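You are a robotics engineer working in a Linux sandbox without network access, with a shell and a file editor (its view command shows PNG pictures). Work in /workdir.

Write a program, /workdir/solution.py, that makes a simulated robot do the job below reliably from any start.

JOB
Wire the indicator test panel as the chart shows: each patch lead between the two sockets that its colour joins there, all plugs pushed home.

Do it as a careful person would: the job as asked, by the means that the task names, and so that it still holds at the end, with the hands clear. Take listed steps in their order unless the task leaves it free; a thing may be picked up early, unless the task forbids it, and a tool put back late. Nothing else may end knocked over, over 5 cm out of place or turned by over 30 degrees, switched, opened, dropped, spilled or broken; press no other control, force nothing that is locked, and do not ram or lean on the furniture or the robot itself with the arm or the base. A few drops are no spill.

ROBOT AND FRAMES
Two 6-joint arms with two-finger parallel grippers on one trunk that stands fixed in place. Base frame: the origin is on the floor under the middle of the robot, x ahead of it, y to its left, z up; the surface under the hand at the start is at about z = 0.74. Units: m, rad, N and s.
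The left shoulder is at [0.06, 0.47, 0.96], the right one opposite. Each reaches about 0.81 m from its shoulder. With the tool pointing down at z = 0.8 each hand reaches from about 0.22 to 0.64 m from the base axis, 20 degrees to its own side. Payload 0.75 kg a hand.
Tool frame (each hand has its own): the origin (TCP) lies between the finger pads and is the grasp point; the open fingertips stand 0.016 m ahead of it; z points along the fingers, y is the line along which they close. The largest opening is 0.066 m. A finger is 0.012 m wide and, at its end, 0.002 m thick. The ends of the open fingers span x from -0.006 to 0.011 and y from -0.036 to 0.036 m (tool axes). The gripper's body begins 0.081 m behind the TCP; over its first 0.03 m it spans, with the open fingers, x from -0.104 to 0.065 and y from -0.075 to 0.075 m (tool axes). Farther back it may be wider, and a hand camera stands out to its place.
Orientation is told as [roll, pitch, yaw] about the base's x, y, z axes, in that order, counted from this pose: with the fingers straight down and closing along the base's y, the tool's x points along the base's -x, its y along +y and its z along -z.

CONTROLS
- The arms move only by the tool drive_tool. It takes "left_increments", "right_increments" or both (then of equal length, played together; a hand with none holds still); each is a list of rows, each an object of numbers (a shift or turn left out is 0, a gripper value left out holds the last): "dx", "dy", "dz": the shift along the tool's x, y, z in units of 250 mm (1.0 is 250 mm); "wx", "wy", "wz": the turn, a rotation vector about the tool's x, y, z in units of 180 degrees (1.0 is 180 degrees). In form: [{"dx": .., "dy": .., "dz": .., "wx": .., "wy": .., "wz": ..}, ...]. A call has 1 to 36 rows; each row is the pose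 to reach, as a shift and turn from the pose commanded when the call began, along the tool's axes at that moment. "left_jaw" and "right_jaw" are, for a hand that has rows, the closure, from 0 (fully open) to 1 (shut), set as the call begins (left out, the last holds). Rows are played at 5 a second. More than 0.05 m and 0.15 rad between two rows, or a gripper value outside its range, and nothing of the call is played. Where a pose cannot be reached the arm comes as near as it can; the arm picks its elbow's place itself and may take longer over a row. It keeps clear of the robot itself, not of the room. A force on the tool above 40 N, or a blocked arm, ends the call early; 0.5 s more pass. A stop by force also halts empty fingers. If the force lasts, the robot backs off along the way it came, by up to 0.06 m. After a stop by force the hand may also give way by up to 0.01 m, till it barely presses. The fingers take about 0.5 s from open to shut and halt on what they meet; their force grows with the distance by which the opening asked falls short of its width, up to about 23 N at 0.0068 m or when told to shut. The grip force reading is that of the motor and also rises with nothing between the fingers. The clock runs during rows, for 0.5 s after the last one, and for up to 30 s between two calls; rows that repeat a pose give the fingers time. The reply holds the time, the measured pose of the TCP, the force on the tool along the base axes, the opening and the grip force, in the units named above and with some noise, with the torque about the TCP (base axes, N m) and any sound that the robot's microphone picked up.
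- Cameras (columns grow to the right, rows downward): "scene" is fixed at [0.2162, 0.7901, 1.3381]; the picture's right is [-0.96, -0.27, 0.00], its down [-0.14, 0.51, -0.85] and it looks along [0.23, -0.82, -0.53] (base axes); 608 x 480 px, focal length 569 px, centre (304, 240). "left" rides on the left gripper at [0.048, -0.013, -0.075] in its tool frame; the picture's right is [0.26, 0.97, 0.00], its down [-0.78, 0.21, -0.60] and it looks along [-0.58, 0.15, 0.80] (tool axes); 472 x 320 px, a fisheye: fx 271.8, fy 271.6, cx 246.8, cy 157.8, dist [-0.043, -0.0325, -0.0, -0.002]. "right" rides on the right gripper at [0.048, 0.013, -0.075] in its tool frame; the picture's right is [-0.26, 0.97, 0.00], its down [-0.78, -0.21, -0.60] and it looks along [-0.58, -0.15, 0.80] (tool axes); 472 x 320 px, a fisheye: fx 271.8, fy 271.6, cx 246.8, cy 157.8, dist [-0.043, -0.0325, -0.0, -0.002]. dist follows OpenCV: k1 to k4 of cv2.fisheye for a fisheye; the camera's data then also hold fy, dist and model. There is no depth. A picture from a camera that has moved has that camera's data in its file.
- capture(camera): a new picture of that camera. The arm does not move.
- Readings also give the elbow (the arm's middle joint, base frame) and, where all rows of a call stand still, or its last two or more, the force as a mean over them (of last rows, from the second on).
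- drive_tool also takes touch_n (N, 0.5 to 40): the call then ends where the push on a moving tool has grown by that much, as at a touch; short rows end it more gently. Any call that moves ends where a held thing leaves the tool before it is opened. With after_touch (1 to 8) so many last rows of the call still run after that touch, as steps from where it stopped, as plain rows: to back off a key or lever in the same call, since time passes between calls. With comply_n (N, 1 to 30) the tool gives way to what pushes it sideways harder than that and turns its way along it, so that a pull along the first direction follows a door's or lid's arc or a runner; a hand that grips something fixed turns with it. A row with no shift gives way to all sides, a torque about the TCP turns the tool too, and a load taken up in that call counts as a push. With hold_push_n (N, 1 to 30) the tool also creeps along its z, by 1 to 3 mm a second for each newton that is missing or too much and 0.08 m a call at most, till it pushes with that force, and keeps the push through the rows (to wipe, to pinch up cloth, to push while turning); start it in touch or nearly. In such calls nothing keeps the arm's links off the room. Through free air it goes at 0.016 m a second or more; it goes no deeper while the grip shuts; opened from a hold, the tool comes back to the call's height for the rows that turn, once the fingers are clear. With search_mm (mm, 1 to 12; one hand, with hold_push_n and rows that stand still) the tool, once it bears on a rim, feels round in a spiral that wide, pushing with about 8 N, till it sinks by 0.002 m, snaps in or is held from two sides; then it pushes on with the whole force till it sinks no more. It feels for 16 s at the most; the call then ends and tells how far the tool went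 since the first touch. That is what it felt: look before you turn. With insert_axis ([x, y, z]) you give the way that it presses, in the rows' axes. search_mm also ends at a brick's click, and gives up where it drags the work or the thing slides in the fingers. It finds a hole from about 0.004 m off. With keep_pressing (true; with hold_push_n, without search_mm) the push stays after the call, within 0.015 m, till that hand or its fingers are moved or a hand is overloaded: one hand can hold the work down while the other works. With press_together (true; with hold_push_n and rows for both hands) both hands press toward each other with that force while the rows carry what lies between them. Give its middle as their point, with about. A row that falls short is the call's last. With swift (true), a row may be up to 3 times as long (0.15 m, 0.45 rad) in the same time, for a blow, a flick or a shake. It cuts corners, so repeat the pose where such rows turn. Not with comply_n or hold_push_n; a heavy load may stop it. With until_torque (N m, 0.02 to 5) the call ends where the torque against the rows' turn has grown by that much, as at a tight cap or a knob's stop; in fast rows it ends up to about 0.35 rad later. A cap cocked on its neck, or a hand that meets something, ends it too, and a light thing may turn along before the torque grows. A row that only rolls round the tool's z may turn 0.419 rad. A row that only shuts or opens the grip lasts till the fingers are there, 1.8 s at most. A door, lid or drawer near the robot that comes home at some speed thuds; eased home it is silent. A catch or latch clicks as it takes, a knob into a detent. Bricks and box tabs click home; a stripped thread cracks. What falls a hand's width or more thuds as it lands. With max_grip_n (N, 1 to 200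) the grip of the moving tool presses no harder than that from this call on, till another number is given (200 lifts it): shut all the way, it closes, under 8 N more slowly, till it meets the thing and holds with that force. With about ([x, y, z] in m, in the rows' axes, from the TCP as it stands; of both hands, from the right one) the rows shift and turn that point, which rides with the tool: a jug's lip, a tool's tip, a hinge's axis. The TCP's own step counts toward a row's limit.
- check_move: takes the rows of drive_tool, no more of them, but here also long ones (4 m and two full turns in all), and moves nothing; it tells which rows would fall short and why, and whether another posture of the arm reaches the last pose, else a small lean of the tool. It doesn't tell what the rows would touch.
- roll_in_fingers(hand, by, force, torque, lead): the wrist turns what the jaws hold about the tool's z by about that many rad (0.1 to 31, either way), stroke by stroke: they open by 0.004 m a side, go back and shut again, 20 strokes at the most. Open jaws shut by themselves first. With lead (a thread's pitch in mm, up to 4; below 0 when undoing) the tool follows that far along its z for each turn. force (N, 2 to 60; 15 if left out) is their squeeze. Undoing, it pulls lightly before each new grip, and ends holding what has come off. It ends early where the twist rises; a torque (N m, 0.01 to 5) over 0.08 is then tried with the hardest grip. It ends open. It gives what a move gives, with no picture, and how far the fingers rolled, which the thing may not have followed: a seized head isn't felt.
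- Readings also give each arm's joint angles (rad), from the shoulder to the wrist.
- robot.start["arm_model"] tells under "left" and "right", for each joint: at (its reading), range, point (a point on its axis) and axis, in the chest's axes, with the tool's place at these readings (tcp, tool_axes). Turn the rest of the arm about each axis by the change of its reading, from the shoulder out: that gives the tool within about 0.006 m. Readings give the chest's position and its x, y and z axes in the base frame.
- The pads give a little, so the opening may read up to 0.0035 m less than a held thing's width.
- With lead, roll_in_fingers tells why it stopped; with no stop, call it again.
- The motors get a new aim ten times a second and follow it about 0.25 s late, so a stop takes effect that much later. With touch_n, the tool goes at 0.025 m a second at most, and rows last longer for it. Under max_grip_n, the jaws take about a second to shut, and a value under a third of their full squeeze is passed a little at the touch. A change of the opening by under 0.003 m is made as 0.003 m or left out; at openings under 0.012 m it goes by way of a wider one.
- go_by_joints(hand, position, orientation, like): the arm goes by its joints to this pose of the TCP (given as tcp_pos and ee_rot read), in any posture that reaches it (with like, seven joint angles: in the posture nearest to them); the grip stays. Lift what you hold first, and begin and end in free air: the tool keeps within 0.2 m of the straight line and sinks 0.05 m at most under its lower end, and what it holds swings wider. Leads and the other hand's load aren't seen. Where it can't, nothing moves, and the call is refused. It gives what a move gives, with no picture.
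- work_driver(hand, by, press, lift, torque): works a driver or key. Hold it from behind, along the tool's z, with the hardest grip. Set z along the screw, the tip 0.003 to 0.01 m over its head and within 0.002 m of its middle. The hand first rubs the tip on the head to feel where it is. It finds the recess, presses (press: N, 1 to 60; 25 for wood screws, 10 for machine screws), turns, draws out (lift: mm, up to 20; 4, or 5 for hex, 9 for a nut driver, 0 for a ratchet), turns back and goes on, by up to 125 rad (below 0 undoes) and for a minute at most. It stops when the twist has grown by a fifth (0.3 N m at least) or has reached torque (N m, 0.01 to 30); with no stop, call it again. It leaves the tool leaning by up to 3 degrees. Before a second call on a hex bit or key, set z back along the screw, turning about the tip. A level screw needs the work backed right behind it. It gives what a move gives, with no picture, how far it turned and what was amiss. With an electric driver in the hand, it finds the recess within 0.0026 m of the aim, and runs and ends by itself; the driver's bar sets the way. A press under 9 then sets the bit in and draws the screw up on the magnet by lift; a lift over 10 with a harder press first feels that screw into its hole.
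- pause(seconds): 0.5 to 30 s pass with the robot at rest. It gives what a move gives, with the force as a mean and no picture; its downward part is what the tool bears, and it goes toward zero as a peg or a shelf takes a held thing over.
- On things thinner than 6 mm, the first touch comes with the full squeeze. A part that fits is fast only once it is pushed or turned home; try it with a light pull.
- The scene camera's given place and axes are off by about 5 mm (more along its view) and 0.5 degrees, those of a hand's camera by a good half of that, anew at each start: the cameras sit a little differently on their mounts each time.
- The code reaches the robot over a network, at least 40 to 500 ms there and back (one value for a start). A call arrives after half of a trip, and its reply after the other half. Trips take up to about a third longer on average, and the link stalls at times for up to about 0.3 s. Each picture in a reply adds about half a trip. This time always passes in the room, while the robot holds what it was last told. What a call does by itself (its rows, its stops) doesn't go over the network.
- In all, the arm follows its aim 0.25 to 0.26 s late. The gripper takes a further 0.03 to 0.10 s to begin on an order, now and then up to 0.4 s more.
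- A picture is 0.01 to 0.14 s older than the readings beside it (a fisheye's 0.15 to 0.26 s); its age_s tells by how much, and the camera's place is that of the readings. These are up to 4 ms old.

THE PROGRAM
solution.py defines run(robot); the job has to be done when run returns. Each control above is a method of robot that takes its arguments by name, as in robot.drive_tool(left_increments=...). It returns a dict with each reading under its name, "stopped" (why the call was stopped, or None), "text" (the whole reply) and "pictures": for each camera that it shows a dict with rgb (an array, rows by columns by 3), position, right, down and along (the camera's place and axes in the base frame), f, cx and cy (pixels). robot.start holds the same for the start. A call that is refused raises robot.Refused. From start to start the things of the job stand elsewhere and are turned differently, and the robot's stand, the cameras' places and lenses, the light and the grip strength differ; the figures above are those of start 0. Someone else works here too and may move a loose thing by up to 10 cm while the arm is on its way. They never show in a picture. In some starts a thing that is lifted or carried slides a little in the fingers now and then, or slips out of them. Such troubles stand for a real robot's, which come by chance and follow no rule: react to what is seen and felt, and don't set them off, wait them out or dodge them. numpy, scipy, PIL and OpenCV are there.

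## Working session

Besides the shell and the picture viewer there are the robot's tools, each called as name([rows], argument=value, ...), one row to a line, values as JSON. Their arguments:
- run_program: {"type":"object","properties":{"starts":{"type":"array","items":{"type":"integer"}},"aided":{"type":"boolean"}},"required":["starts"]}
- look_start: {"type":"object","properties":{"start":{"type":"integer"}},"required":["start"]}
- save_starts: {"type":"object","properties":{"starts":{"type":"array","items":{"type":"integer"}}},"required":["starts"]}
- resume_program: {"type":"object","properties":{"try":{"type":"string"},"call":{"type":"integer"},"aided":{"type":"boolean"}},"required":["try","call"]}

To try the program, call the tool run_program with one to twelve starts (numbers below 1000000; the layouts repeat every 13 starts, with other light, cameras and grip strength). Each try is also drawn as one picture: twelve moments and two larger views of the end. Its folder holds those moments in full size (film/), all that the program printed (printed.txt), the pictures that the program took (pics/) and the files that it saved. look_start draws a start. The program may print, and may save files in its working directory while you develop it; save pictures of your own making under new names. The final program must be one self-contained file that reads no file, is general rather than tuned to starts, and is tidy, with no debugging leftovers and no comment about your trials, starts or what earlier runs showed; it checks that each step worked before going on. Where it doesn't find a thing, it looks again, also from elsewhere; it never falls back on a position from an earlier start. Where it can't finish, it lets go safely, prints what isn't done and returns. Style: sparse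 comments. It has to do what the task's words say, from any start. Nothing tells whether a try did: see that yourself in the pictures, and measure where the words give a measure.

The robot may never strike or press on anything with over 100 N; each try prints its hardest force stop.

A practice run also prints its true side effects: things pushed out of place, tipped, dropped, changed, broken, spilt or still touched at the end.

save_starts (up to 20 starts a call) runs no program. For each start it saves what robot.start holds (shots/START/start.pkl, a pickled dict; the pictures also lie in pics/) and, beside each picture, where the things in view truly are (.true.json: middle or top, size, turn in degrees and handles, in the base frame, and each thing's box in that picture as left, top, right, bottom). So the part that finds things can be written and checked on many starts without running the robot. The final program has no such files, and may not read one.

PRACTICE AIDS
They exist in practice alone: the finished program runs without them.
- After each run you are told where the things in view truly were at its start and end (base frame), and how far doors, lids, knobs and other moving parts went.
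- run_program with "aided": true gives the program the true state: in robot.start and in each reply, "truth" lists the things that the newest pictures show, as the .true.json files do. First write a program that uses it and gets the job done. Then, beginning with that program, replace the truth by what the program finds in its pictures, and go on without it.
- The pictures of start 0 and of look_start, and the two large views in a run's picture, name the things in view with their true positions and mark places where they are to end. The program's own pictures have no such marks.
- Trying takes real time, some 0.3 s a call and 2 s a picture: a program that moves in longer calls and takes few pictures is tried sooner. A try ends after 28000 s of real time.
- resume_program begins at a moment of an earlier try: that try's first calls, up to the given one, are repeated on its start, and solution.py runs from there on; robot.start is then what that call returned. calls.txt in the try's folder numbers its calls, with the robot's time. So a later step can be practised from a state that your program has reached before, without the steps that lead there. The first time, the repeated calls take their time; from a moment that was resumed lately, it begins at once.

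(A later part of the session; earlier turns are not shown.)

```bash
cd /workdir; cat src/60_plan.py
```

```text
# ---------------------------------------------------------------- the order of the moves

CORD = 0.40
TILTS = {np.radians(degrees): cost for degrees, cost in ((10, 0.5), (15, 0.1), (20, 0.0), (25, 0.2), (30, 0.6))}
TABLE_LEANS = {np.radians(degrees): cost for degrees, cost in ((0, 0.0), (8, 0.4), (16, 1.2), (25, 3.0))}
SOCKET_LEANS = {np.radians(degrees): cost for degrees, cost in ((0, 0.0), (10, 0.1), (20, 0.3), (30, 0.7))}
MOVE_COST, SWITCH_COST, COVER_COST, CLUTTER_COST = 2.0, 1.2, 2.8, 4.0
TWIST_COST, HOOK_COST, SHADE_COST = 12.0, 6.0, 8.0


def easiest_lean(hand, leans, poses):
    """The cost and the lean with which the hand best reaches the poses that the function gives for a lean."""
    best = (np.inf, 0.0)
    for lean, cost in leans.items():
        if cost < best[0]:
            best = min(best, (cost + max(hand.strain(*pose) for pose in poses(-hand.side * lean)), -hand.side * lean))
    return best


def cord_course(one, other):
    """A guess of how a lead lies, from pin to pin."""
    t = np.linspace(0, 1, 50)[:, None]
    start, end = one.at(-BODY - RELIEF), other.at(-BODY - RELIEF)
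    for reach in np.arange(0.02, 0.3, 0.01):
        course = ((1 - t) ** 2 * ((1 + 2 * t) * start - 3 * t * reach * one.axis)
                  + t ** 2 * ((3 - 2 * t) * end - 3 * (1 - t) * reach * other.axis))
        if np.linalg.norm(np.diff(course, axis=0), axis=1).sum() > CORD:
            break
    return np.vstack([one.at(PIN), course, other.at(PIN)])[:, :2]


def crossings(one, other):
    """How often two courses cross."""
    def sides(a, b):
        steps, offsets = np.diff(a, axis=0)[:, None], b - a[:-1, None]
        return np.diff(steps[..., 0] * offsets[..., 1] > steps[..., 1] * offsets[..., 0], axis=1)

    return int(np.sum(sides(one, other) & sides(other, one).T))


class Place:
    """Where a plug is or could be put: on the table or in a socket."""

    def __init__(self, plug, socket=None, back=0.013, clutter=None, doubt=0.0):
        self.plug, self.socket, self.back, self.clutter, self.doubt = plug, socket, back, clutter or {}, doubt
        self.known_grips = {}

    def grips(self, hand, backward):
        """For each tilt, the cost of the best grip here and that grip."""
        if (hand, backward) not in self.known_grips:
            grips = self.known_grips[hand, backward] = {}
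            for tilt, tilt_cost in TILTS.items():
                cost, lean = easiest_lean(hand, TABLE_LEANS if self.socket is None else SOCKET_LEANS,
                                          lambda lean: self.poses(Grip(tilt, lean, self.back, backward)))
                if np.isfinite(cost):
                    grips[tilt] = (cost + tilt_cost / 2, Grip(tilt, lean, self.back, backward))
        return self.known_grips[hand, backward]

    def poses(self, grip):
        if self.socket is None:
            return [grip.pose(self.plug), grip.pose(self.plug, 0.06)]
        axes = tool_axes(grip.tilt, 0.0, grip.lean)
        return [(self.plug.at(-grip.back - gap) - axes @ PAD, axes) for gap in (0.002, 0.05)]


class Socket(Place):
    """A socket with what is known of the plug in it; gap is None while there is none."""

    def __init__(self, number, colour):
        super().__init__(Plug(colour, socket_place(number), X), number)
        self.gap, self.force, self.extra_presses = None, 8.0, 0


class Planner:
    """Seeks an order of moves that twists no cord and takes few plugs or cords from under another.

    leads gives the places of each colour's ends; pile holds pairs of colours of which the first was carried over the second.
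    """

    def __init__(self, hands, sockets, spots, relays, leads):
        self.hands, self.sockets, self.spots, self.relays, self.seen = hands, sockets, spots, relays, leads
        self.transfer = functools.lru_cache(None)(self._transfer)
        self.cover = functools.lru_cache(None)(self._cover)
        self.course = functools.lru_cache(None)(lambda one, other: cord_course(one.plug, other.plug))
        self.passes = functools.lru_cache(None)(self._passes)
        self.snag = functools.lru_cache(None)(self._snag)
        self.shade = functools.lru_cache(None)(self._shade)
        self.drag = functools.lru_cache(None)(self._drag)
        self.crowds = functools.lru_cache(None)(lambda one, other: other.socket is None and one.plug.near(other.plug, 0.035))

    def _transfer(self, start, goal):
        """The cost, the hand and the grips at both ends for the best way to carry a plug."""
        ways = [(np.inf, None, None, None)]
        turned = goal.socket is None and abs(start.plug.yaw) > 1.2
        for hand, backward in itertools.product(self.hands, (False, True)[:1 + turned]):
            for tilt, (cost, grip) in start.grips(hand, backward).items():
                if tilt in goal.grips(hand, backward):
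                    end_cost, end_grip = goal.grips(hand, backward)[tilt]
                    ways.append((MOVE_COST + cost + end_cost + goal.doubt + backward, hand, grip, end_grip))
        return min(ways, key=lambda way: way[0])

    def _cover(self, place, one, other):
        along = np.array([place.plug.at(ahead)[:2] for ahead in (0.005, -0.01, -0.025)])
        gaps = np.linalg.norm(self.course(one, other)[:, None] - along, axis=2)
        return 0.0 if place in (one, other) else COVER_COST * np.exp(-(gaps.min() / 0.022) ** 2)

    @staticmethod
    def _shade(place, socket):
        """The cost of reaching for a lying plug past one that stands out of a socket."""
        x, y, _ = place.plug.at(-place.back) - socket.plug.front
        return SHADE_COST * np.clip((x + 0.075) / 0.025, 0, 1) * np.clip((0.06 - abs(y)) / 0.02, 0, 1)

    def _passes(self, start, goal, one, other):
        return crossings(np.array([start.plug.middle[:2], goal.plug.middle[:2]]), self.course(one, other)) > 0

    def piled(self, leads, pile, colour, start, goal):
        """The pile after a move."""
        return frozenset([pair for pair in pile if pair[1] != colour] + [
            (colour, c) for c, ends in leads.items() if c != colour and (len(ends) < 2 or self.passes(start, goal, *ends))])

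    def _snag(self, colour, lower, upper):
        """The cost of moving a lead on which another may lie."""
        if any(end.socket is None for end in upper):
            return HOOK_COST
        count = crossings(self.course(*lower), self.course(*upper))
        own = [s.plug.front[1] for s in self.sockets if s.plug.colour == colour]
        others = [s.plug.front[1] for s in upper]
        apart = max(0.0, min(own) - max(others), min(others) - max(own))
        return 1.5 + 30 * apart if count % 2 else 0.8 * (count > 0)

    @staticmethod
    def _drag(start, goal, other):
        """The cost of twisting the cord, or of pulling at its other end."""
        if other is None:
            return TWIST_COST
        span = np.linalg.norm(goal.plug.at(-BODY - RELIEF) - other.plug.at(-BODY - RELIEF))
        before, after = (place.plug.middle[1] - other.plug.middle[1] for place in (start, goal))
        twist = TWIST_COST * np.clip((0.04 - after * np.sign(before)) / 0.06, 0, 1) ** 2
        if other.socket is not None:
            return np.inf if span > 0.86 * CORD else twist
        return twist + 25 * max(0.0, span - 0.65 * CORD)

    def socket_for(self, colour, place, other):
        """The left plug of a lead goes into its left socket."""
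        free = [s for s in self.sockets if s.plug.colour == colour and s is not other]
        divide = np.mean([p.plug.middle[1] for p in ([other] if other else free)])
        return free[0 if place.plug.middle[1] > divide else -1]

    def hindrance(self, leads, place):
        """The cost of what is in the way at a lying plug: as seen, or as guessed for the leads that are moved till then."""
        return (sum(self.cover(place, *ends) if ends != self.seen[c] and len(ends) == 2 else CLUTTER_COST * place.clutter.get(c, 0.0)
                    for c, ends in leads.items())
                + sum(self.shade(place, end) for ends in leads.values() for end in ends if end.socket is not None))

    def snags(self, leads, pile, colour):
        return sum(self.snag(colour, leads[colour], leads[upper]) for upper in COLOURS
                   if (upper, colour) in pile and len(leads[colour]) == len(leads[upper]) == 2)

    @staticmethod
    def loose_ends(leads):
        return [(colour, index, place, ends[index - 1] if len(ends) == 2 else None)
                for colour, ends in leads.items() for index, place in enumerate(ends) if place.socket is None]

    def moves(self, leads, pile, last):
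        begun = any(colour == last for colour, *_ in self.loose_ends(leads))
        spots = [s for s in self.spots if not any(self.crowds(s, p) for ends in leads.values() for p in ends)]
        for colour, index, start, other in self.loose_ends(leads):
            taking = self.hindrance(leads, start) + self.snags(leads, pile, colour) + start.doubt + SWITCH_COST * (begun and colour != last)
            for goal in [self.socket_for(colour, start, other)] + spots:
                cost = taking + self.transfer(start, goal)[0] + self.drag(start, goal, other)
                if goal.socket is None:
                    cost += sum(0.7 + 2 * goal.plug.near(spot, 0.03) for c, spot in self.relays if c == colour)
                if np.isfinite(cost):
                    yield cost, colour, start, goal, {**leads, colour: leads[colour][:index] + (goal,) + leads[colour][index + 1:]}

    def outlook(self, leads, pile):
        """A low guess of what it costs to get the loose plugs into their sockets."""
        loose = self.loose_ends(leads)
        return (sum(min(self.transfer(place, self.socket_for(colour, place, other))[0], 2.5 * MOVE_COST)
                    + 0.8 * self.hindrance(leads, place) for colour, _, place, other in loose)
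                + sum(min(self.snags(leads, pile, colour), 1.0) for colour in {end[0] for end in loose}))

    def first_move(self, pile, last):
        """The start and the goal of the first move of the best order found, or None."""
        beam, best = [(0.0, self.seen, pile, last, ())], (100 * len(self.loose_ends(self.seen)), ())
        for _ in range(14):
            options = {}
            for so_far, state, pile, last, steps in beam:
                for cost, colour, start, goal, after in self.moves(state, pile, last):
                    key = (*after.values(), self.piled(state, pile, colour, start, goal))
                    if key not in options or so_far + cost < options[key][0]:
                        options[key] = (so_far + cost, after, key[-1], colour, steps + ((start, goal),))
            rated = sorted(((option[0] + self.outlook(*option[1:3]), option) for option in options.values()), key=lambda r: r[0])[:60]
            for rating, (_, state, *_, steps) in rated:
                best = min(best, (rating + 100 * len(self.loose_ends(state)), steps), key=lambda b: b[0])
            beam = [option for rating, option in rated if rating < best[0]]
        plog('PLAN', best[0], ' '.join('%s%s>%s' % ((s.plug.colour or '.')[0], (s.plug.middle[:2] * 100).round().astype(int), g.socket if g.socket is not None else (g.plug.middle[:2] * 100).round().astype(int)) for s, g in best[1]))  #DBG
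        return best[1][0] if best[1] else None
```

```bash
cd /workdir; cat src/70_job.py
```

```text
# ---------------------------------------------------------------- the job

TABLE_Z = 0.74
# Places over the table from which it is searched, each with the hand's tilt: the usual ones, and more for a close search.
SURVEY = [(-0.19, y, 0.17, -8) for y in (0.27, 0.16, 0.05, -0.06, -0.17, -0.28)]
CLOSE_SURVEY = [(x, y, z, tilt) for y in (0.38, 0.3, 0.21, 0.11, 0.0, -0.11, -0.22, -0.31, -0.38)
                for x, z, tilt in ((-0.11, 0.13, -10), (-0.24, 0.15, -25))]
GRIP_BACKS = {0.009: 0.12, 0.013: 0.0, 0.017: 0.04, 0.021: 0.15}
MOST_MOVES = 36


def lies_on_table(plug):
    x, y, _ = plug.middle
    return -0.305 < x < -0.004 and abs(y) < 0.42 and (plug.at(PIN)[0] < 0.004 or abs(y) > PANEL_HALF)


class Job:
    def __init__(self, robot):
        self.robot, self.snapped = robot, set()
        self.hands = [Hand(robot, name, self.snapped) for name in ("left", "right")]
        self.set_origin(np.array([0.53, 0.0, TABLE_Z]))
        self.sockets, self.spots, self.pile, self.last = [], [], frozenset(), None
        self.failures, self.relays = [], []

    def set_origin(self, origin):
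        self.origin = origin
        for hand in self.hands:
            hand.origin = origin
            hand.seen_at = hand.pose()

    def park(self, hand):
        hand.jump(np.array([0.27, 0.34 * hand.side, 0.9]) - self.origin, tool_axes(0.0))

    def withdraw(self, hand):
        """Opens the fingers, takes them up and away from the panel, and parks the hand."""
        with noting_mishaps():
            if hand.width < STRADDLE - 0.004:
                hand.grip(STRADDLE)
            place, axes = hand.pose()
            if place[2] < 0.1:
                clear = place + 0.035 * unit(Z - axes[2, 1] * axes[:, 1]) - 0.006 * X * (place[0] > -0.04)
                hand.move((clear, axes), (np.array([min(clear[0], -0.07), clear[1], max(clear[2], 0.12)]), axes), step=0.015, rest=0)
        with noting_mishaps():
            self.park(hand)

    def look_from(self, hand, x, y, z, tilt):
        hand.move((np.array([x, y, z]), tool_axes(np.radians(tilt))), step=0.04, rest=2, width=hand.OPENING)
        return hand.look()

    def scene(self):
        view = View(self.robot.capture(camera="scene")["pictures"]["scene"])
        return view.placed(view.position - self.origin, view.axes)

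    def overviews(self):
        """Views of the panel from afar, for as long as more are asked for."""
        for _ in range(3):
            yield self.scene()
        for hand, y in itertools.product(self.hands, (0.15, 0.05)):
            hand.move((np.array([0.3, y * hand.side, 0.98]) - self.origin, tool_axes(0.5)), step=0.04)
            view = hand.in_room(hand.picture())
            self.park(hand)
            yield view

    def find_panel(self):
        """Sets the origin, and gives the view that showed the panel."""
        for view in self.overviews():
            fit = locate_by_face(view, np.zeros(3), variances(0.1, 0.2, 0.01, 0.005, 0.005, 0.1), (0.09, 0.2, 0.02, 0))
            if fit:
                self.set_origin(self.origin - fit.x[:3] * [1, 1, 0])
                plog('origin', self.origin * 1000, int(fit.inliers.sum()), fit.share, np.degrees(fit.x[3:6]))  #DBG
                return view.placed(view.position + fit.x[:3], view.axes)
        raise Mishap("the panel wasn't found")

    def chart_views(self, first):
        yield first
        yield self.scene()
        for hand, (x, z, tilt) in itertools.product(self.hands, ((-0.15, 0.27, 70), (-0.2, 0.24, 60))):
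            view = self.look_from(hand, x, 0.14 * hand.side - self.origin[1], z, tilt)
            self.park(hand)
            yield view

    def find_wiring(self, first):
        colours = next(filter(None, map(read_chart, self.chart_views(first))), None)
        if colours is None:
            raise Mishap("the chart couldn't be read")
        self.sockets = [Socket(number, colour) for number, colour in enumerate(colours)]

    def calibrate(self, hand):
        """Finds the hand camera's true mount, and the arm's errors."""
        views = []
        for y, tilt in ((0.3, 10), (0.18, -12)):
            hand.move((np.array([-0.22, y * hand.side - self.origin[1], 0.2]), tool_axes(np.radians(tilt))), step=0.04, rest=1)
            views.append(hand.picture())
        position, share = fit_mount(views[0], np.max([view.rgb.mean(axis=2) for view in views], axis=0), hand.width)
        plog('mount', (position - hand.mount[0]) * 1000, share)  #DBG
        hand.mount = (position, hand.mount[1])
        y = 0.15 * hand.side - self.origin[1]
        self.look_from(hand, -0.22, y, 0.17, 15)
        self.look_from(hand, -0.14, y, 0.1, 15)
        self.park(hand)

    def survey(self, stations):
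        tables = []
        for hand in self.hands:
            own = [s for s in stations if (s[1] + self.origin[1]) * hand.side > 0
                   and np.isfinite(hand.strain(np.array(s[:3]), tool_axes(np.radians(s[3]))))]
            tables += [TableView(self.look_from(hand, *station)) for station in sorted(own, key=lambda s: -s[1] * hand.side)]
            self.park(hand)
        return tables

    def failures_at(self, plug):
        return [back for other, back in self.failures if other.colour == plug.colour and other.near(plug, 0.02)]

    def lying_plugs(self, tables, colour, count):
        """The places of the most clearly seen plugs of a colour."""
        fits = [(fit, table) for table in tables for fit in table.plugs(colour)
                if fit.inliers.sum() >= 30 and fit.share > 0.55 and lies_on_table(fit.plug)]
        fits.sort(key=lambda f: 60 * np.linalg.norm(f[0].plug.middle - f[1].view.position) - f[0].inliers.sum())
        places = []
        for fit, table in fits:
            if len(places) < count and not any(fit.plug.near(place.plug, 0.016) for place in places):
                failed = self.failures_at(fit.plug)
                back = min(GRIP_BACKS, key=lambda b: GRIP_BACKS[b] + 0.2 * failed.count(b) + sum(table.clutter(fit.plug, b).values()))
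                places.append(Place(fit.plug, None, back, table.clutter(fit.plug, back), len(failed) + 2.0 * (fit.inliers.sum() < 41)))
                plog('seen', colour, fit.plug.at(-0.012)[:2] * 1000, round(np.degrees(fit.plug.yaw)), int(fit.inliers.sum()), back, {c[0]: round(v, 2) for c, v in places[-1].clutter.items() if v > 0.03}, tstr(fit.plug))  #DBG
        return places

    def leads(self, tables):
        """For each colour, where the lead's ends are."""
        leads = {}
        for colour in COLOURS:
            plugged = [s for s in self.sockets if s.plug.colour == colour and s.gap is not None]
            leads[colour] = tuple(plugged + (self.lying_plugs(tables, colour, 2 - len(plugged)) if len(plugged) < 2 else []))
        return leads

    def free_spots(self, tables):
        """The clearest place to lay a plug in each strip of the table."""
        taken = cv2.blur(cv2.dilate(np.clip(2 * merged_clutter(tables) - 0.7, 0, 1), np.ones((35, 13))), (13, 13))
        grid = plane_grid(LYING_Z * Z, -Y, -X, np.arange(-0.27, 0.271, 0.005), np.arange(0.085, 0.221, 0.015)).reshape(-1, 3)
        x, y, _ = (grid + self.origin).T
        costs = CLUTTER_COST * cv2.remap(taken, table_cells(grid - 0.006 * X)[None], None, cv2.INTER_LINEAR)[0] + 6 * np.abs(x - 0.39)
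        strips = np.round(np.sign(y) * np.abs(y / 0.03) ** 0.75)
        best = [np.where(strips == strip, costs, np.inf).argmin() for strip in np.unique(strips)]
        return [Place(Plug(None, grid[index] + BODY / 2 * X, X), doubt=costs[index]) for index in best]

    def next_move(self, closely):
        tables = self.survey(SURVEY)
        leads = self.leads(tables)
        if closely or any(len(ends) < 2 for ends in leads.values()):
            tables += self.survey(CLOSE_SURVEY)
            leads = self.leads(tables)
        self.spots = self.free_spots(tables)
        plog('spots', ' '.join('%s%.1f' % ((s.plug.middle[:2] * 100).round().astype(int), s.doubt) for s in self.spots))  #DBG
        planner = Planner(self.hands, self.sockets, self.spots, self.relays, leads)
        move = planner.first_move(self.pile, self.last)
        note_plan(tables, leads, planner, move)  #DBG
        return move and (*move, *planner.transfer(*move)[1:], planner.piled(leads, self.pile, move[0].plug.colour, *move))

    @staticmethod
    def seating(hand, socket):
        return easiest_lean(hand, SOCKET_LEANS, lambda lean: [seat_pose(socket.socket, lean, gap) for gap in (0.0, 0.025)])

    def is_home(self, socket):
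        """A plug is home if it is seen flush with the panel, or nearly so after it was heard to snap in."""
        slack = 0.001 + 0.0004 * min(socket.extra_presses, 2) if socket.socket in self.snapped else 0.0005
        return socket.gap is not None and socket.gap < slack

    def seat(self, hand, socket):
        """With the hand at the socket: presses its plug till it is home. Tells whether a plug was seen there."""
        number, (cost, lean) = socket.socket, self.seating(hand, socket)
        best_hand = cost < min(self.seating(other, socket)[0] for other in self.hands) + 0.5
        for presses in range(4):
            gap = gap_at_socket(hand.look(), socket.plug.colour, number)
            if gap is None:
                return False
            socket.gap = gap
            if gap > 0.0024:
                self.snapped.discard(number)
            if self.is_home(socket) or presses == 3 or not best_hand:
                return True
            socket.extra_presses += number in self.snapped
            socket.force = min(press_home(hand, number, lean, gap, socket.force), 20)

    def inspect_socket(self, hand, socket):
        number, lean = socket.socket, self.seating(hand, socket)[1]
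        hand.move(seat_pose(number, lean, 0.03, 0.06), step=0.03, width=WIDE)
        hand.look()
        for behind, above in ((0.0, 0.03), (0.012, 0.02), (0.0, 0.045)):
            hand.move(seat_pose(number, lean, behind, above), step=0.015)
            if self.seat(hand, socket):
                break
        else:
            socket.gap = None
            self.snapped.discard(number)
        hand.move(seat_pose(number, lean, 0.005, 0.04), step=0.015, rest=0)

    def inspect(self, sockets):
        """Goes from socket to socket, and seats the plugs that aren't home."""
        for hand in self.hands:
            own = [s for s in sockets if hand is min(self.hands, key=lambda h: self.seating(h, s)[0])]
            for socket in own:
                for _ in range(3):
                    with noting_mishaps():
                        self.inspect_socket(hand, socket)
                        break
                    self.withdraw(hand)
            if own:
                self.withdraw(hand)

    def lay_aside(self, held):
        """Lays a plug down where it was just lifted, or else on a clear spot nearby, from where it can be taken afresh."""
        hand, grip, plug = held.hand, held.grip, held.now()
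        place, axes = hand.pose()
        if plug.middle[2] < 0.033:
            hand.move(grip.pose(plug, 0.001), step=0.006)
            return
        hand.move((place - max(0.0, plug.front[0] + 0.06) * X, axes), step=0.008, rest=0)
        ways = [(spot.doubt + 12 * abs(spot.plug.front[1] - plug.front[1]) + cost, spot.plug, end_grip) for spot in self.spots
                for tilt, (cost, end_grip) in spot.grips(hand, grip.backward).items() if tilt == grip.tilt]
        if ways:
            put_down(held, *min(ways, key=lambda way: way[0])[1:])

    def carry(self, held, goal, lean):
        colour, grip = held.plug.colour, held.grip
        if goal.socket is None:
            self.relays.append((colour, goal.plug))
            put_down(held, goal.plug, Grip(grip.tilt, lean, grip.back, grip.backward))
        else:
            self.snapped.discard(goal.socket)
            goal.gap = max(PIN - plug_in(held, goal.socket, lean), 0.003)

    def carry_out(self, start, goal, hand, grip, end_grip, pile):
        plog('MOVE', hand.name, start.plug.colour, start.plug.middle[:2] * 1000, '>', goal.socket, goal.plug.middle[:2] * 1000, 'tilt/lean', np.degrees([grip.tilt, grip.lean, end_grip.lean]), grip.back, grip.backward)  #DBG
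        held, arrived = None, False
        with noting_mishaps():
            held = take(hand, start.plug, grip, shallow=len(self.failures_at(start.plug)) % 2 == 1)
            lift(held)
            self.pile, self.last = pile, start.plug.colour
            self.carry(held, goal, end_grip.lean)
            arrived = True
            if goal.socket is not None:
                self.seat(hand, goal)
        if not arrived:
            self.failures.append((start.plug, grip.back))
            if held and held.is_held():
                with noting_mishaps():
                    self.lay_aside(held)
        self.withdraw(hand)
        if goal.socket is not None and held and not self.is_home(goal):
            self.inspect([goal])

    def undone(self):
        return [socket for socket in self.sockets if not self.is_home(socket)]

    def wire(self):
        stalls = 0
        for _ in range(MOST_MOVES):
            with noting_mishaps():
                move = any(s.gap is None for s in self.sockets) and self.next_move(closely=stalls > 0)
                if move:
                    stalls = 0
                    self.carry_out(*move)
                    continue
                self.inspect(self.sockets)
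                stalls += 1
                if not self.undone() or stalls == 4:
                    return
                continue
            for hand in self.hands:
                self.withdraw(hand)

    def run(self):
        for hand in self.hands:
            self.park(hand)
        overview = self.find_panel()
        for hand in self.hands:
            self.calibrate(hand)
        self.find_wiring(overview)
        self.wire()
        plog('END', [s.socket for s in self.undone()], {s.socket: s.gap and round(s.gap * 1000, 1) for s in self.sockets}, self.snapped)  #DBG
        note_plan(self.survey(SURVEY), {}, None, None)  #DBG


def run(robot):
    job = Job(robot)
    try:
        job.run()
    except Mishap as mishap:
        for hand in job.hands:
            job.withdraw(hand)
        print(f"Not done: no lead is wired, since {mishap}.")
        return
    for socket in job.undone():
        state = "isn't in" if socket.gap is None else "isn't seen to be home in"
        print(f"Not done: the {socket.plug.colour} plug {state} {SOCKET_NAMES[socket.socket]}.")
    if not job.undone():
        print("All four leads are wired as the chart shows, and all plugs are home.")
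```

```bash
cd /workdir; cat src/25_chart.py src/30_plug.py src/35_table.py; cat dev/build.sh dev/exp.sh; ls dev; cat dev/hook.py
```

```text
# ---------------------------------------------------------------- the chart

COLOURS = ("red", "yellow", "green", "black")
CHART_MIDDLE, CHART_LEAN, CHART_CELL = np.array([0.15, 0.0, 0.24]), 0.5, 0.0015


def disc(radius):
    return cv2.getStructuringElement(cv2.MORPH_ELLIPSE, (2 * radius + 1,) * 2)


def peaks(score, least, apart):
    """Columns and rows of the local maxima, the highest first."""
    rows, columns = np.nonzero((score == cv2.dilate(score, disc(apart))) & (score > least))
    order = np.argsort(-score[rows, columns])
    return np.column_stack([columns[order], rows[order]])


def hues(image):
    """How red, yellow and green an image with values of about 1 is."""
    r, g, b = np.moveaxis(image, -1, 0)
    return {"red": (r - g) / (r + 0.1), "yellow": (np.minimum(r, g) - b) / (g + 0.1), "green": (g - r) / (g + 0.1)}


def ink_colour(tint):
    shares = {**hues(tint), "black": 0.25}
    return max(shares, key=shares.get)


def read_chart(view):
    """The colours of the chart's row of dots, one for each socket from the left, or None."""
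    grid = plane_grid(CHART_MIDDLE, -Y, -turn(Y * CHART_LEAN) @ Z,
                      np.arange(-0.33, 0.33, CHART_CELL), np.arange(-0.16, 0.16, CHART_CELL))
    image, seen = view.rectify(grid)
    image = cv2.GaussianBlur(image.astype(np.float32), (0, 0), 1.0)
    tint = image / (cv2.blur(cv2.dilate(image, disc(12)), (15, 15)) + 1)
    ink = 1 - tint.min(axis=2)
    solid = cv2.GaussianBlur(cv2.erode(ink, disc(2)), (0, 0), 1.0) - cv2.medianBlur((255 * ink).astype(np.uint8), 19) / np.float32(255)
    dots = peaks(solid * seen, 0.15, 7)[:80]
    strengths = solid[dots[:, 1], dots[:, 0]]
    inks = [ink_colour(tint[row, column]) for column, row in dots]
    shares = (SOCKET_Y[0] - SOCKET_Y) / (SOCKET_Y[0] - SOCKET_Y[-1])
    best, answer = 0.0, None
    for first, last in itertools.permutations(dots, 2):
        if not (0.24 < (last - first)[0] * CHART_CELL < 0.4 and abs((last - first)[1]) < 0.15 * (last - first)[0]):
            continue
        gaps = np.linalg.norm(first + shares[:, None, None] * (last - first) - dots, axis=2)
        row = gaps.argmin(axis=1)
        colours = [inks[index] for index in row]
        if gaps.min(axis=1).max() < 6 and sorted(colours) == sorted(COLOURS * 2) and strengths[row].sum() > best:
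            best, answer = strengths[row].sum(), colours
    return answer


# ---------------------------------------------------------------- the plugs

PIN, BODY, RELIEF = 0.016, 0.029, 0.011
RADIUS, ROUNDING, RELIEF_RADII = 0.0062, 0.0003, (0.0042, 0.0026)
LYING_Z = 0.0064


class Plug:
    """Where a plug is: the middle of its body's front, and the direction of its pin."""

    def __init__(self, colour, front, axis):
        self.colour, self.front, self.axis = colour, np.array(front, float), unit(axis)

    def at(self, ahead):
        return self.front + ahead * self.axis

    @property
    def yaw(self):
        return np.arctan2(self.axis[1], self.axis[0])

    @property
    def middle(self):
        return self.at(-BODY / 2)

    def near(self, other, distance):
        return np.linalg.norm(self.middle - other.middle) < distance

    def carried(self, place, axes):
        """From the frame of a tool at this pose to the frame that the pose is given in."""
        return Plug(self.colour, place + axes @ self.front, axes @ self.axis)

    def seen_from(self, place, axes):
        return self.carried(-axes.T @ place, axes.T)


def backdrop(rgb, colour):
    """An image that is dark where it has the colour."""
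    r, g, b = np.moveaxis(rgb.astype(np.float32), -1, 0)
    return {"black": np.minimum(r, 130), "red": 1.35 * g - r, "green": r - g, "yellow": 1.6 * b - (r + g) / 2}[colour]


def plug_contour(camera_ahead):
    """Rows of (way ahead, radius, angle from the camera's side, end) for a plug's outline; end is 0 along the sides."""
    rows = []
    for side in (1, -1):
        rows += [(-share * BODY, RADIUS, side, 0) for share in np.linspace(0.08, 0.92, 10)]
        rows += [(-BODY - share * RELIEF, np.interp(share, (0, 1), RELIEF_RADII), side, 0) for share in np.linspace(0.4, 0.9, 5)]
    beyond_front, beyond_rear = np.pi * (camera_ahead > 0), np.pi * (camera_ahead < -BODY)
    rows += [(-ROUNDING, RADIUS - ROUNDING, angle + beyond_front, 1) for angle in np.linspace(-1.3, 1.3, 15)]
    rows += [(ROUNDING - BODY, RADIUS - ROUNDING, angle + beyond_rear, -1) for angle in np.outer((1, -1), np.linspace(0.93, 1.33, 5)).ravel()]
    return np.array(rows).T


def plug_outline(view, plug, contour):
    ahead, radius, angle, end = contour
    offset = view.position - plug.front
    toward = offset - (offset @ plug.axis) * plug.axis
    taper = np.where(ahead < -BODY, (RELIEF_RADII[0] - RELIEF_RADII[1]) / RELIEF, 0.0)
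    grazing = np.arccos(np.clip((radius - taper * (ahead - offset @ plug.axis)) / np.linalg.norm(toward), -1, 1))
    angle = np.where(end == 0, angle * grazing, angle)
    radial = np.outer(np.cos(angle), unit(toward)) + np.outer(np.sin(angle), np.cross(plug.axis, unit(toward)))
    points = plug.front + np.outer(ahead, plug.axis) + radius[:, None] * radial
    tangents = np.where(end[:, None] == 0, plug.axis + taper[:, None] * radial, np.cross(plug.axis, radial))
    normals = unit(np.cross(points - view.position, tangents))
    normals *= np.sign((normals * (0.3 * radial + np.outer(end, plug.axis))).sum(1))[:, None]
    return view.outline(points + ROUNDING * np.abs(end)[:, None] * normals, tangents, normals)


def fit_plug(view, guess, spreads, pivot=-BODY / 2, reaches=(10, 6, 3, 2, 1.5), start=None, up=Z):
    """Fits a plug's outline. spreads: how far it may be off along itself, sideways, up, in yaw and in pitch."""
    side = unit(np.cross(up, guess.axis))
    frame = np.column_stack([guess.axis, side, np.cross(guess.axis, side)])
    contour = plug_contour((view.position - guess.front) @ guess.axis)

    def moved(x):
        axis = unit(frame @ [1, x[3], x[4]])
        return Plug(guess.colour, guess.at(pivot) + frame @ x[:3] - pivot * axis, axis)

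    def outline(x):
        pixels, normals = plug_outline(view, moved(x), contour)
        return pixels + x[5] * normals, normals

    fit = EdgeFit(view, backdrop(view.rgb, guess.colour), outline, np.zeros(6), variances(spreads, 0.2), reaches, 2.5, start=start)
    fit.plug, fit.moved, fit.front_rim = moved(fit.x), moved, contour[3] > 0
    return fit


def best_fit(fits):
    return max(fits, key=lambda fit: fit.inliers.sum() - 0.1 * fit.surprise ** 2)


def fit_pin(view, body):
    """The fitted plug, pitched so that the tip of its grey pin is where it shows against the wood; or None."""
    red, _, blue = np.moveaxis(view.rgb.astype(np.float32) + 10, -1, 0)
    contour = np.array([(PIN - 0.0005, 0.0017, angle, 1) for angle in np.linspace(-0.9, 0.9, 7)]).T
    fit = EdgeFit(view, 100 * (red - blue) / (red + blue), lambda x: plug_outline(view, body.moved(x), contour),
                  body.x, 4 * body.cov, (6, 3, 2, 1.5), 1.5)
    plog('  pin', int(fit.inliers.sum()), round(fit.surprise, 1), np.degrees(fit.x[4] - body.x[4]))  #DBG
    return body.moved(fit.x) if fit.inliers.sum() >= 5 and fit.surprise < 2.2 else None


def has_rider(view, plug):
    """Whether another lead's cord lies across the plug's pin or across the front of its body."""
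    image = cv2.GaussianBlur(view.rgb, (0, 0), 1.0).astype(np.float32) / 80
    line = view.project(plug.front + np.arange(-0.016, 0.0131, 0.0005)[:, None] * plug.axis)
    tint = view.pick(image, line)
    bright = tint.max(axis=1) + 0.1
    around = view.pick(cv2.morphologyEx(image.max(axis=2), cv2.MORPH_CLOSE, disc(11)), line) + 0.1
    shares = {**hues(tint), "black": (1 - bright / around) * (np.ptp(tint, axis=1) < 0.35 * bright)}
    return any(np.sum((share > 0.47) & view.sees(line)) >= 3 for colour, share in shares.items() if colour != plug.colour)


# ---------------------------------------------------------------- the table

TABLE_CELL = 0.0015
TABLE = plane_grid(LYING_Z * Z, -Y, -X, np.arange(-0.5, 0.5, TABLE_CELL), np.arange(0.004, 0.4, TABLE_CELL))


def table_cells(points):
    offset = (TABLE[0, 0] - points) / TABLE_CELL
    return offset[..., [1, 0]].astype(np.float32)


def plug_template(yaw):
    span = TABLE_CELL * np.arange(-24, 25)
    offsets = plane_grid(np.zeros(3), -Y, -X, span, span)
    ahead, aside = offsets @ heading(yaw) - BODY / 2, np.abs(offsets @ heading(yaw + np.pi / 2))
    body = (ahead < 0) & (ahead > -BODY) & (aside < 0.0052)
    relief = (ahead <= -BODY) & (ahead > -0.047) & (aside < 0.0025)
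    around = (ahead < 0.014) & (ahead > -0.047) & (aside < 0.013) & \
        ((aside > 0.0085) | (ahead > 0.005) | ((ahead < -BODY - 0.004) & (aside > 0.0055)))
    template = (body | relief) / (body | relief).sum() - around / around.sum()
    return cv2.GaussianBlur(template.astype(np.float32), (0, 0), 0.6)


TEMPLATE_YAWS = np.linspace(-np.pi, np.pi, 32, endpoint=False)
TEMPLATES = [plug_template(yaw) for yaw in TEMPLATE_YAWS]


class TableView:
    """A view laid onto the table: how much each place has of each lead's colour."""

    def __init__(self, view):
        self.view = view
        image, seen = view.rectify(TABLE)
        rays = TABLE - view.position
        self.range = np.linalg.norm(rays, axis=2)
        self.seen = seen & (self.range < 0.42) & (-rays[..., 2] > 0.4 * self.range)
        image = image.astype(np.float32) + 4
        wood = self.seen & (image[..., 0] > 1.1 * image[..., 2]) & (image[..., 1] > 50)
        image /= np.median(image[wood], axis=0) if wood.any() else 255
        bright = image[..., :2].max(axis=2)
        ground = np.clip(cv2.blur(cv2.morphologyEx(bright, cv2.MORPH_CLOSE, disc(10)), (7, 7)), 0.45, 1.1)
        shares = {**hues(image), "black": 0.95 - bright / ground}
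        self.colours = {name: np.clip((share - 0.12) / 0.3, 0, 1) * self.seen for name, share in shares.items()}
        self.colours["black"] *= 1 - np.maximum(self.colours["red"], self.colours["green"])

    def plugs(self, colour):
        """Fits of the plugs of this colour that lie in view."""
        amount = self.colours[colour].astype(np.float32)
        padded = np.pad(amount, 30)
        fits = []
        for column, row in peaks(cv2.GaussianBlur(amount, (0, 0), 3.5), 0.42, 7)[:12]:
            scores = np.array([cv2.matchTemplate(padded[row:row + 61, column:column + 61], t, cv2.TM_CCORR) for t in TEMPLATES])
            index, down, across = np.unravel_index(scores.argmax(), scores.shape)
            if scores.max() < 0.35:
                continue
            middle = TABLE[row, column] - TABLE_CELL * np.array([down - 6, across - 6, 0])
            axis = heading(TEMPLATE_YAWS[index])
            fit = max((fit_plug(self.view, Plug(colour, middle + way * axis * BODY / 2, way * axis), (0.004, 0.003, 0.001, 0.12, 0.03),
                                reaches=(5, 3, 2, 1.5)) for way in (1, -1)), key=lambda f: f.inliers.sum())
            fit.score = scores.max()
            if not any(fit.plug.near(other.plug, 0.009) for other in fits):
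                fits.append(fit)
        return fits

    def clutter(self, plug, back):
        """For each colour, how much of it lies where the fingers would take the plug."""
        side = np.cross(Z, plug.axis)
        grid = plane_grid(plug.at(-back), side, plug.axis, np.arange(-0.015, 0.0151, 0.001), np.arange(-0.009, 0.0091, 0.001))
        aside = np.abs((grid[0] - plug.front) @ side)
        ray = self.view.position - plug.middle
        beside = aside > RADIUS * np.hypot(1, ray @ side / ray[2]) + 0.0025
        amounts = {}
        for colour, amount in self.colours.items():
            patch = cv2.remap(amount.astype(np.float32), table_cells(grid), None, cv2.INTER_LINEAR)
            amounts[colour] = float(np.clip(2.5 * patch[:, beside | (colour != plug.colour)] - 0.9, 0, 1).max(axis=1).mean())
        return amounts


def merged_clutter(tables):
    """Where anything lies on the table, each place from the nearest view; 1 where nothing was seen."""
    nearest = np.argmin([np.where(t.seen, t.range, np.inf) for t in tables], axis=0)
    taken = np.array([np.where(t.seen, np.max(list(t.colours.values()), axis=0), 1) for t in tables], np.float32)
    return np.take_along_axis(taken, nearest[None], axis=0)[0]
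#!/bin/bash
# build.sh "extra files" [run call]
cd /workdir
cat src/*.py $1 dev/hook.py > solution.py
if [ -n "$2" ]; then echo "RESUME = ('/workdir/runs/$2/log.pkl', $3)" >> solution.py; else echo "RESUME = None" >> solution.py; fi
python3 -c "import solution"
#!/bin/bash
# exp.sh run call file : the run's own program up to that call, then experiment(hand...) from the file
cd /workdir
grep -v "^RESUME = " runs/$1/solution.py > solution.py
cat $3 >> solution.py
cat >> solution.py <<F

RESUME = ('/workdir/runs/$1/log.pkl', $2)
_drive = Hand.drive
def _patched(self, *a, **k):
    r = _drive(self, *a, **k)
    if len(REC.log) - 1 == $2:
        open('dbg.txt', 'w').close(); experiment(self); raise Diverged()
    return r
Hand.drive = _patched
F
python3 -c "import solution"
build.sh
cam.py
collect.py
cu.py
e1.py
e2.py
e3.py
e4.py
e5.py
e6.py
e7.py
ed.py
errs.py
exp.sh
explib.py
finger.pkl
first.pkl
fit_finger.py
hook.py
ins.py
joints.py
jt.py
jt2.py
lib.py
meas.pkl
meas.py
mont.py
panelfits.pkl
plot.py
presses.py
rng.py
s1.py
s2.py
s3.py
s4.py
s5.py
s6.py
s7.py
s8.py
s9.py
scenes.pkl
snaps.py
sock.pkl
sock.py
src_011
src_013
stops.py
t1.py
t2.py
t2b.py
t3.py
t4.py
t5.py
t6.py
t7.py
t8.py
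t9.py
t_bundle.py
t_col.py
t_joint.py
t_joint2.py
t_panel.py
t_steps.py
t_x.py
u1.py
u2.py
u3.py
u4.py
v1.py
v2.py
v3.py
v4.py
v5.py
v6.py
vw.py
w1.py
w2.py
w3.py
w4.py
x1.py


# ======== development hook
import pickle, traceback, time
np.set_printoptions(precision=1, suppress=True, linewidth=200)
def _same(a, b):
    if isinstance(a, dict): return isinstance(b, dict) and a.keys() == b.keys() and all(_same(a[k], b[k]) for k in a)
    if isinstance(a, (list, tuple)): return isinstance(b, (list, tuple)) and len(a) == len(b) and all(_same(x, y) for x, y in zip(a, b))
    return a == b or (isinstance(a, float) and abs(a - b) < 1e-5)
class Diverged(BaseException): pass
class Rec:
    def __init__(s, robot):
        s.r = robot; s.Refused = robot.Refused; s.old = []
        if RESUME: s.old = pickle.load(open(RESUME[0], 'rb'))[:RESUME[1] + 1]
        s.start = s.old[0][2] if s.old else robot.start
        s.log = [('start', {}, s.start)]; s.truth = s.start.get('truth')
    def __getattr__(s, name):
        def f(**kw):
            k = len(s.log)
            if k < len(s.old):
                if s.old[k][0] != name or not _same(s.old[k][1], kw): plog('DIVERGED', name, s.old[k][0]); print('DIVERGED at', k); raise Diverged()
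                r = s.old[k][2]
            else:
                try: r = getattr(s.r, name)(**kw)
                except s.Refused as e: plog('REFUSED', name, str(e)[:300]); raise
            s.log.append((name, kw, r))
            if r.get('truth') is not None: s.truth = r['truth']
            if r.get('stopped'): plog('STOPPED', r['stopped'])
            extra = [l for l in r.get('text', '').split('\n') if l and not l.startswith(('stops so far', 'time', 'left', 'right', 'chest', 'taken', 'stopped'))]
            if extra: plog('TEXT', extra)
            return r
        return f
REC = None
def plog(*a):
    with open('dbg.txt', 'a') as f: print('[%d]' % (len(REC.log) - 1), *[round(float(x), 4) if isinstance(x, (float, np.floating)) else x for x in a], file=f)
VIEWS = []; ORG = [np.zeros(3)]
def note_view(h, v, before):
    P, A = h.pose(); f = h.face_fit; ORG[0] = h.origin
    d = (P - before[0]) * 1000
    if not h.located or np.abs(d).max() > 2.5: plog('  look', h.name[0], h.located, 'corr', d, np.degrees(turn_between(before[1], A)), 'sd', np.sqrt(np.diag(h.cov))[:3] * 1000, f and (int(f.inliers.sum()), round(float(f.share), 2), round(float(f.surprise), 1)))
    VIEWS.append((len(REC.log) - 1, h.name, v, P, A, h.width, REC.truth))
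def tstr(p):
    ts = [t for t in REC.truth or [] if t['name'].endswith(p.colour + ' banana plug')]
    if not ts: return ''
    t = min(ts, key=lambda t: np.linalg.norm(np.array(t['centre']) - ORG[0] - p.at(-0.012)))
    return 'TRUE %s %d %d' % ((np.array(t['centre']) - ORG[0]) * 1000, t['yaw'] - 90, t['tilt'])
MOST_MOVES = 24; MAPS = []
def top_picture(tables):
    nearest = np.argmin([np.where(t.seen, t.range, np.inf) for t in tables], axis=0)
    ims = np.array([t.view.rectify(TABLE)[0] * t.seen[..., None] for t in tables])
    return np.ascontiguousarray(np.take_along_axis(ims, nearest[None, ..., None], axis=0)[0]).astype(np.uint8)
def note_plan(tables, leads, planner, move):
    im = top_picture(tables); px = lambda p: tuple(int(round(float(a))) for a in table_cells(np.r_[p[:2], 0]))
    for ends in leads.values():
        for e in ends:
            if e.socket is None: cv2.circle(im, px(e.plug.at(PIN)), 2, (0, 0, 255), -1)
        if len(ends) == 2 and any(e.socket is not None for e in ends):
            for p in cord_course(ends[0].plug, ends[1].plug)[::2]: cv2.circle(im, px(p), 0, (0, 0, 255), -1)
    for s in planner.spots if planner else []: cv2.circle(im, px(s.plug.middle), 2, (255, 255, 255), 1)
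    if move: cv2.arrowedLine(im, px(move[0].plug.middle), px(move[1].plug.middle), (255, 0, 255), 1, tipLength=0.05)
    cv2.putText(im, str(len(REC.log) - 1), (70, 260), 0, 0.5, (255, 0, 255))
    MAPS.append(im[:, 65:-65]); ims = MAPS + [0 * MAPS[0]] * (-len(MAPS) % 3)
    cv2.imwrite('maps.png', np.vstack([np.hstack(ims[i:i + 3]) for i in range(0, len(ims), 3)])[..., ::-1])
_run = run
def run(robot):
    global REC
    REC = Rec(robot)
    try:
        _run(REC)
    except Diverged:
        pass
    except Exception:
        plog(traceback.format_exc()); print('CRASH', traceback.format_exc()[-600:])
    finally:
        pickle.dump(REC.log, open('log.pkl', 'wb'))
        pickle.dump([(i, n, {k: x for k, x in v.__dict__.items() if k not in ('rgb', 'clear')}, P, A, w, t) for i, n, v, P, A, w, t in VIEWS], open('views.pkl', 'wb'))
```

```bash
cd /workdir; ls runs; ls runs/014* | head -30; cat dev/lib.py dev/ed.py dev/vw.py; df -h /workdir | tail -1
```

```text
010_start13
010_start14
010_start15
010_start16
010_start17
010_start18
010_start19
010_start20
010_start21
010_start22
010_start23
010_start24
013_start26
013_start27
013_start28
013_start29
013_start30
013_start31
013_start32
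013_start33
013_start34
013_start35
013_start36
013_start37
014_start39
014_start40
014_start41
014_start42
014_start43
014_start44
014_start45
014_start46
014_start47
014_start48
014_start49
014_start51
runs/014_start39:
calls.txt
dbg.txt
film
film.png
log.pkl
maps.png
pics
printed.txt
solution.py
views.pkl

runs/014_start40:
calls.txt
dbg.txt
film
film.png
log.pkl
maps.png
pics
printed.txt
solution.py
views.pkl

runs/014_start41:
calls.txt
dbg.txt
film
film.png
log.pkl
import pickle, sys, glob, time
exec(''.join(open(f).read() for f in sorted(glob.glob('/workdir/src/*.py'))))
sys.path.insert(0,'/workdir/dev')
from mont import mont, overlay
np.set_printoptions(precision=1, suppress=True, linewidth=200)
LOG={}
plog=lambda *a: None
tstr=lambda p: ""
def load_views(path):
    out=[]
    for i,n,d,P,A,w,t in pickle.load(open(path,'rb')):
        v=View.__new__(View)
        if 'rgb' not in d:
            if LOG.get('path')!=path: LOG.update(path=path,log=pickle.load(open(path.replace('views.pkl','log.pkl'),'rb')))
            v=View(LOG['log'][i][2]['pictures'][n]); v.__dict__.update(d)
            if n!='scene': v.clear[finger_mask(v.placed(A.T@(v.position-P),A.T@v.axes),w)]=0
        v.__dict__.update(d); out.append((i,n,v,P,A,w,t))
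    return out
def crop(v, centre, half=60, scale=4, gain=1.0, im=None):
    u=np.round(v.project(centre)).astype(int); s=1 if im is None else im.shape[1]//v.rgb.shape[1]
    src=v.rgb if im is None else im
    pad=cv2.copyMakeBorder(src,400*s,400*s,400*s,400*s,cv2.BORDER_CONSTANT)
    c=pad[(u[1]-half+400)*s:(u[1]+half+400)*s,(u[0]-half+400)*s:(u[0]+half+400)*s]
    c=cv2.resize(c,(2*half*scale,)*2,interpolation=cv2.INTER_CUBIC)
    return np.clip(c[::-1,::-1]*float(gain),0,255).astype(np.uint8)
def load_fits(pattern, kind):
    out=[]
    for f in sorted(glob.glob(f'/workdir/runs/{pattern}/fits.pkl')):
        for k,i,vd,gd,ex,t in pickle.load(open(f,'rb')):
            if k==kind:
                v=View.__new__(View); v.__dict__.update(vd); out.append((f.split('/')[-2][-2:],i,v,Plug(gd['colour'],gd['front'],gd['axis']),ex,t))
    return out
def show_fit(v,fit,half=60,scale=2.5):
    im=cv2.resize(v.rgb,None,fx=4,fy=4,interpolation=cv2.INTER_CUBIC)
    px,nm=plug_outline(v,fit.plug,plug_contour((v.position-fit.plug.front)@fit.plug.axis))
    for p,a,b in zip(px,fit.visible,fit.inliers):
        if a: cv2.circle(im,tuple(np.round(p*4+1.5).astype(int)),2,(255,255,255) if b else (255,0,255),-1)
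    u=np.round(v.project(fit.plug.at(-0.017))*4).astype(int); h=half*4
    c=cv2.copyMakeBorder(im,1600,1600,1600,1600,0)[u[1]+1600-h:u[1]+1600+h,u[0]+1600-h:u[0]+1600+h]
    return np.ascontiguousarray(cv2.resize(c,(int(2*half*scale),)*2,interpolation=cv2.INTER_AREA)[::-1,::-1])
def sheet(ims,c=4):
    ims=list(ims)+[0*ims[0]]*(-len(ims)%c); cv2.imwrite('/workdir/view/m.png',np.vstack([np.hstack(ims[i:i+c]) for i in range(0,len(ims),c)])[...,::-1])
def sub(f,a,b):
    s=open('/workdir/src/'+f).read(); assert s.count(a)==1,(f,a,s.count(a)); open('/workdir/src/'+f,'w').write(s.replace(a,b))
def between(f,a,b,new):
    s=open('/workdir/src/'+f).read(); assert s.count(a)==1,(f,a,s.count(a)); i=s.index(a); j=s.index(b,i+1) if b else len(s); open('/workdir/src/'+f,'w').write(s[:i]+new+s[j:])
exec(open('/workdir/dev/lib.py').read())
ims=[]; half=int(sys.argv[1])
for a in sys.argv[2:]:
    run,idx=a.split(':'); idx=[int(x) for x in idx.split(',')]
    vs=load_views(f'runs/{run}/views.pkl')
    for k in idx:
        i,n,v,P,A,w,t=min(vs,key=lambda v:abs(v[0]-k))
        im=np.ascontiguousarray(cv2.resize(crop(v,P+A@np.array([0,0,0.0]),half,1,1.4),(300,300),interpolation=cv2.INTER_CUBIC)); cv2.putText(im,'%s/%d'%(run[-2:],i),(3,14),0,0.5,(255,0,255)); ims.append(im)
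sheet(ims,5)
/dev/vda        252G  7.2G   75G   9% /
```

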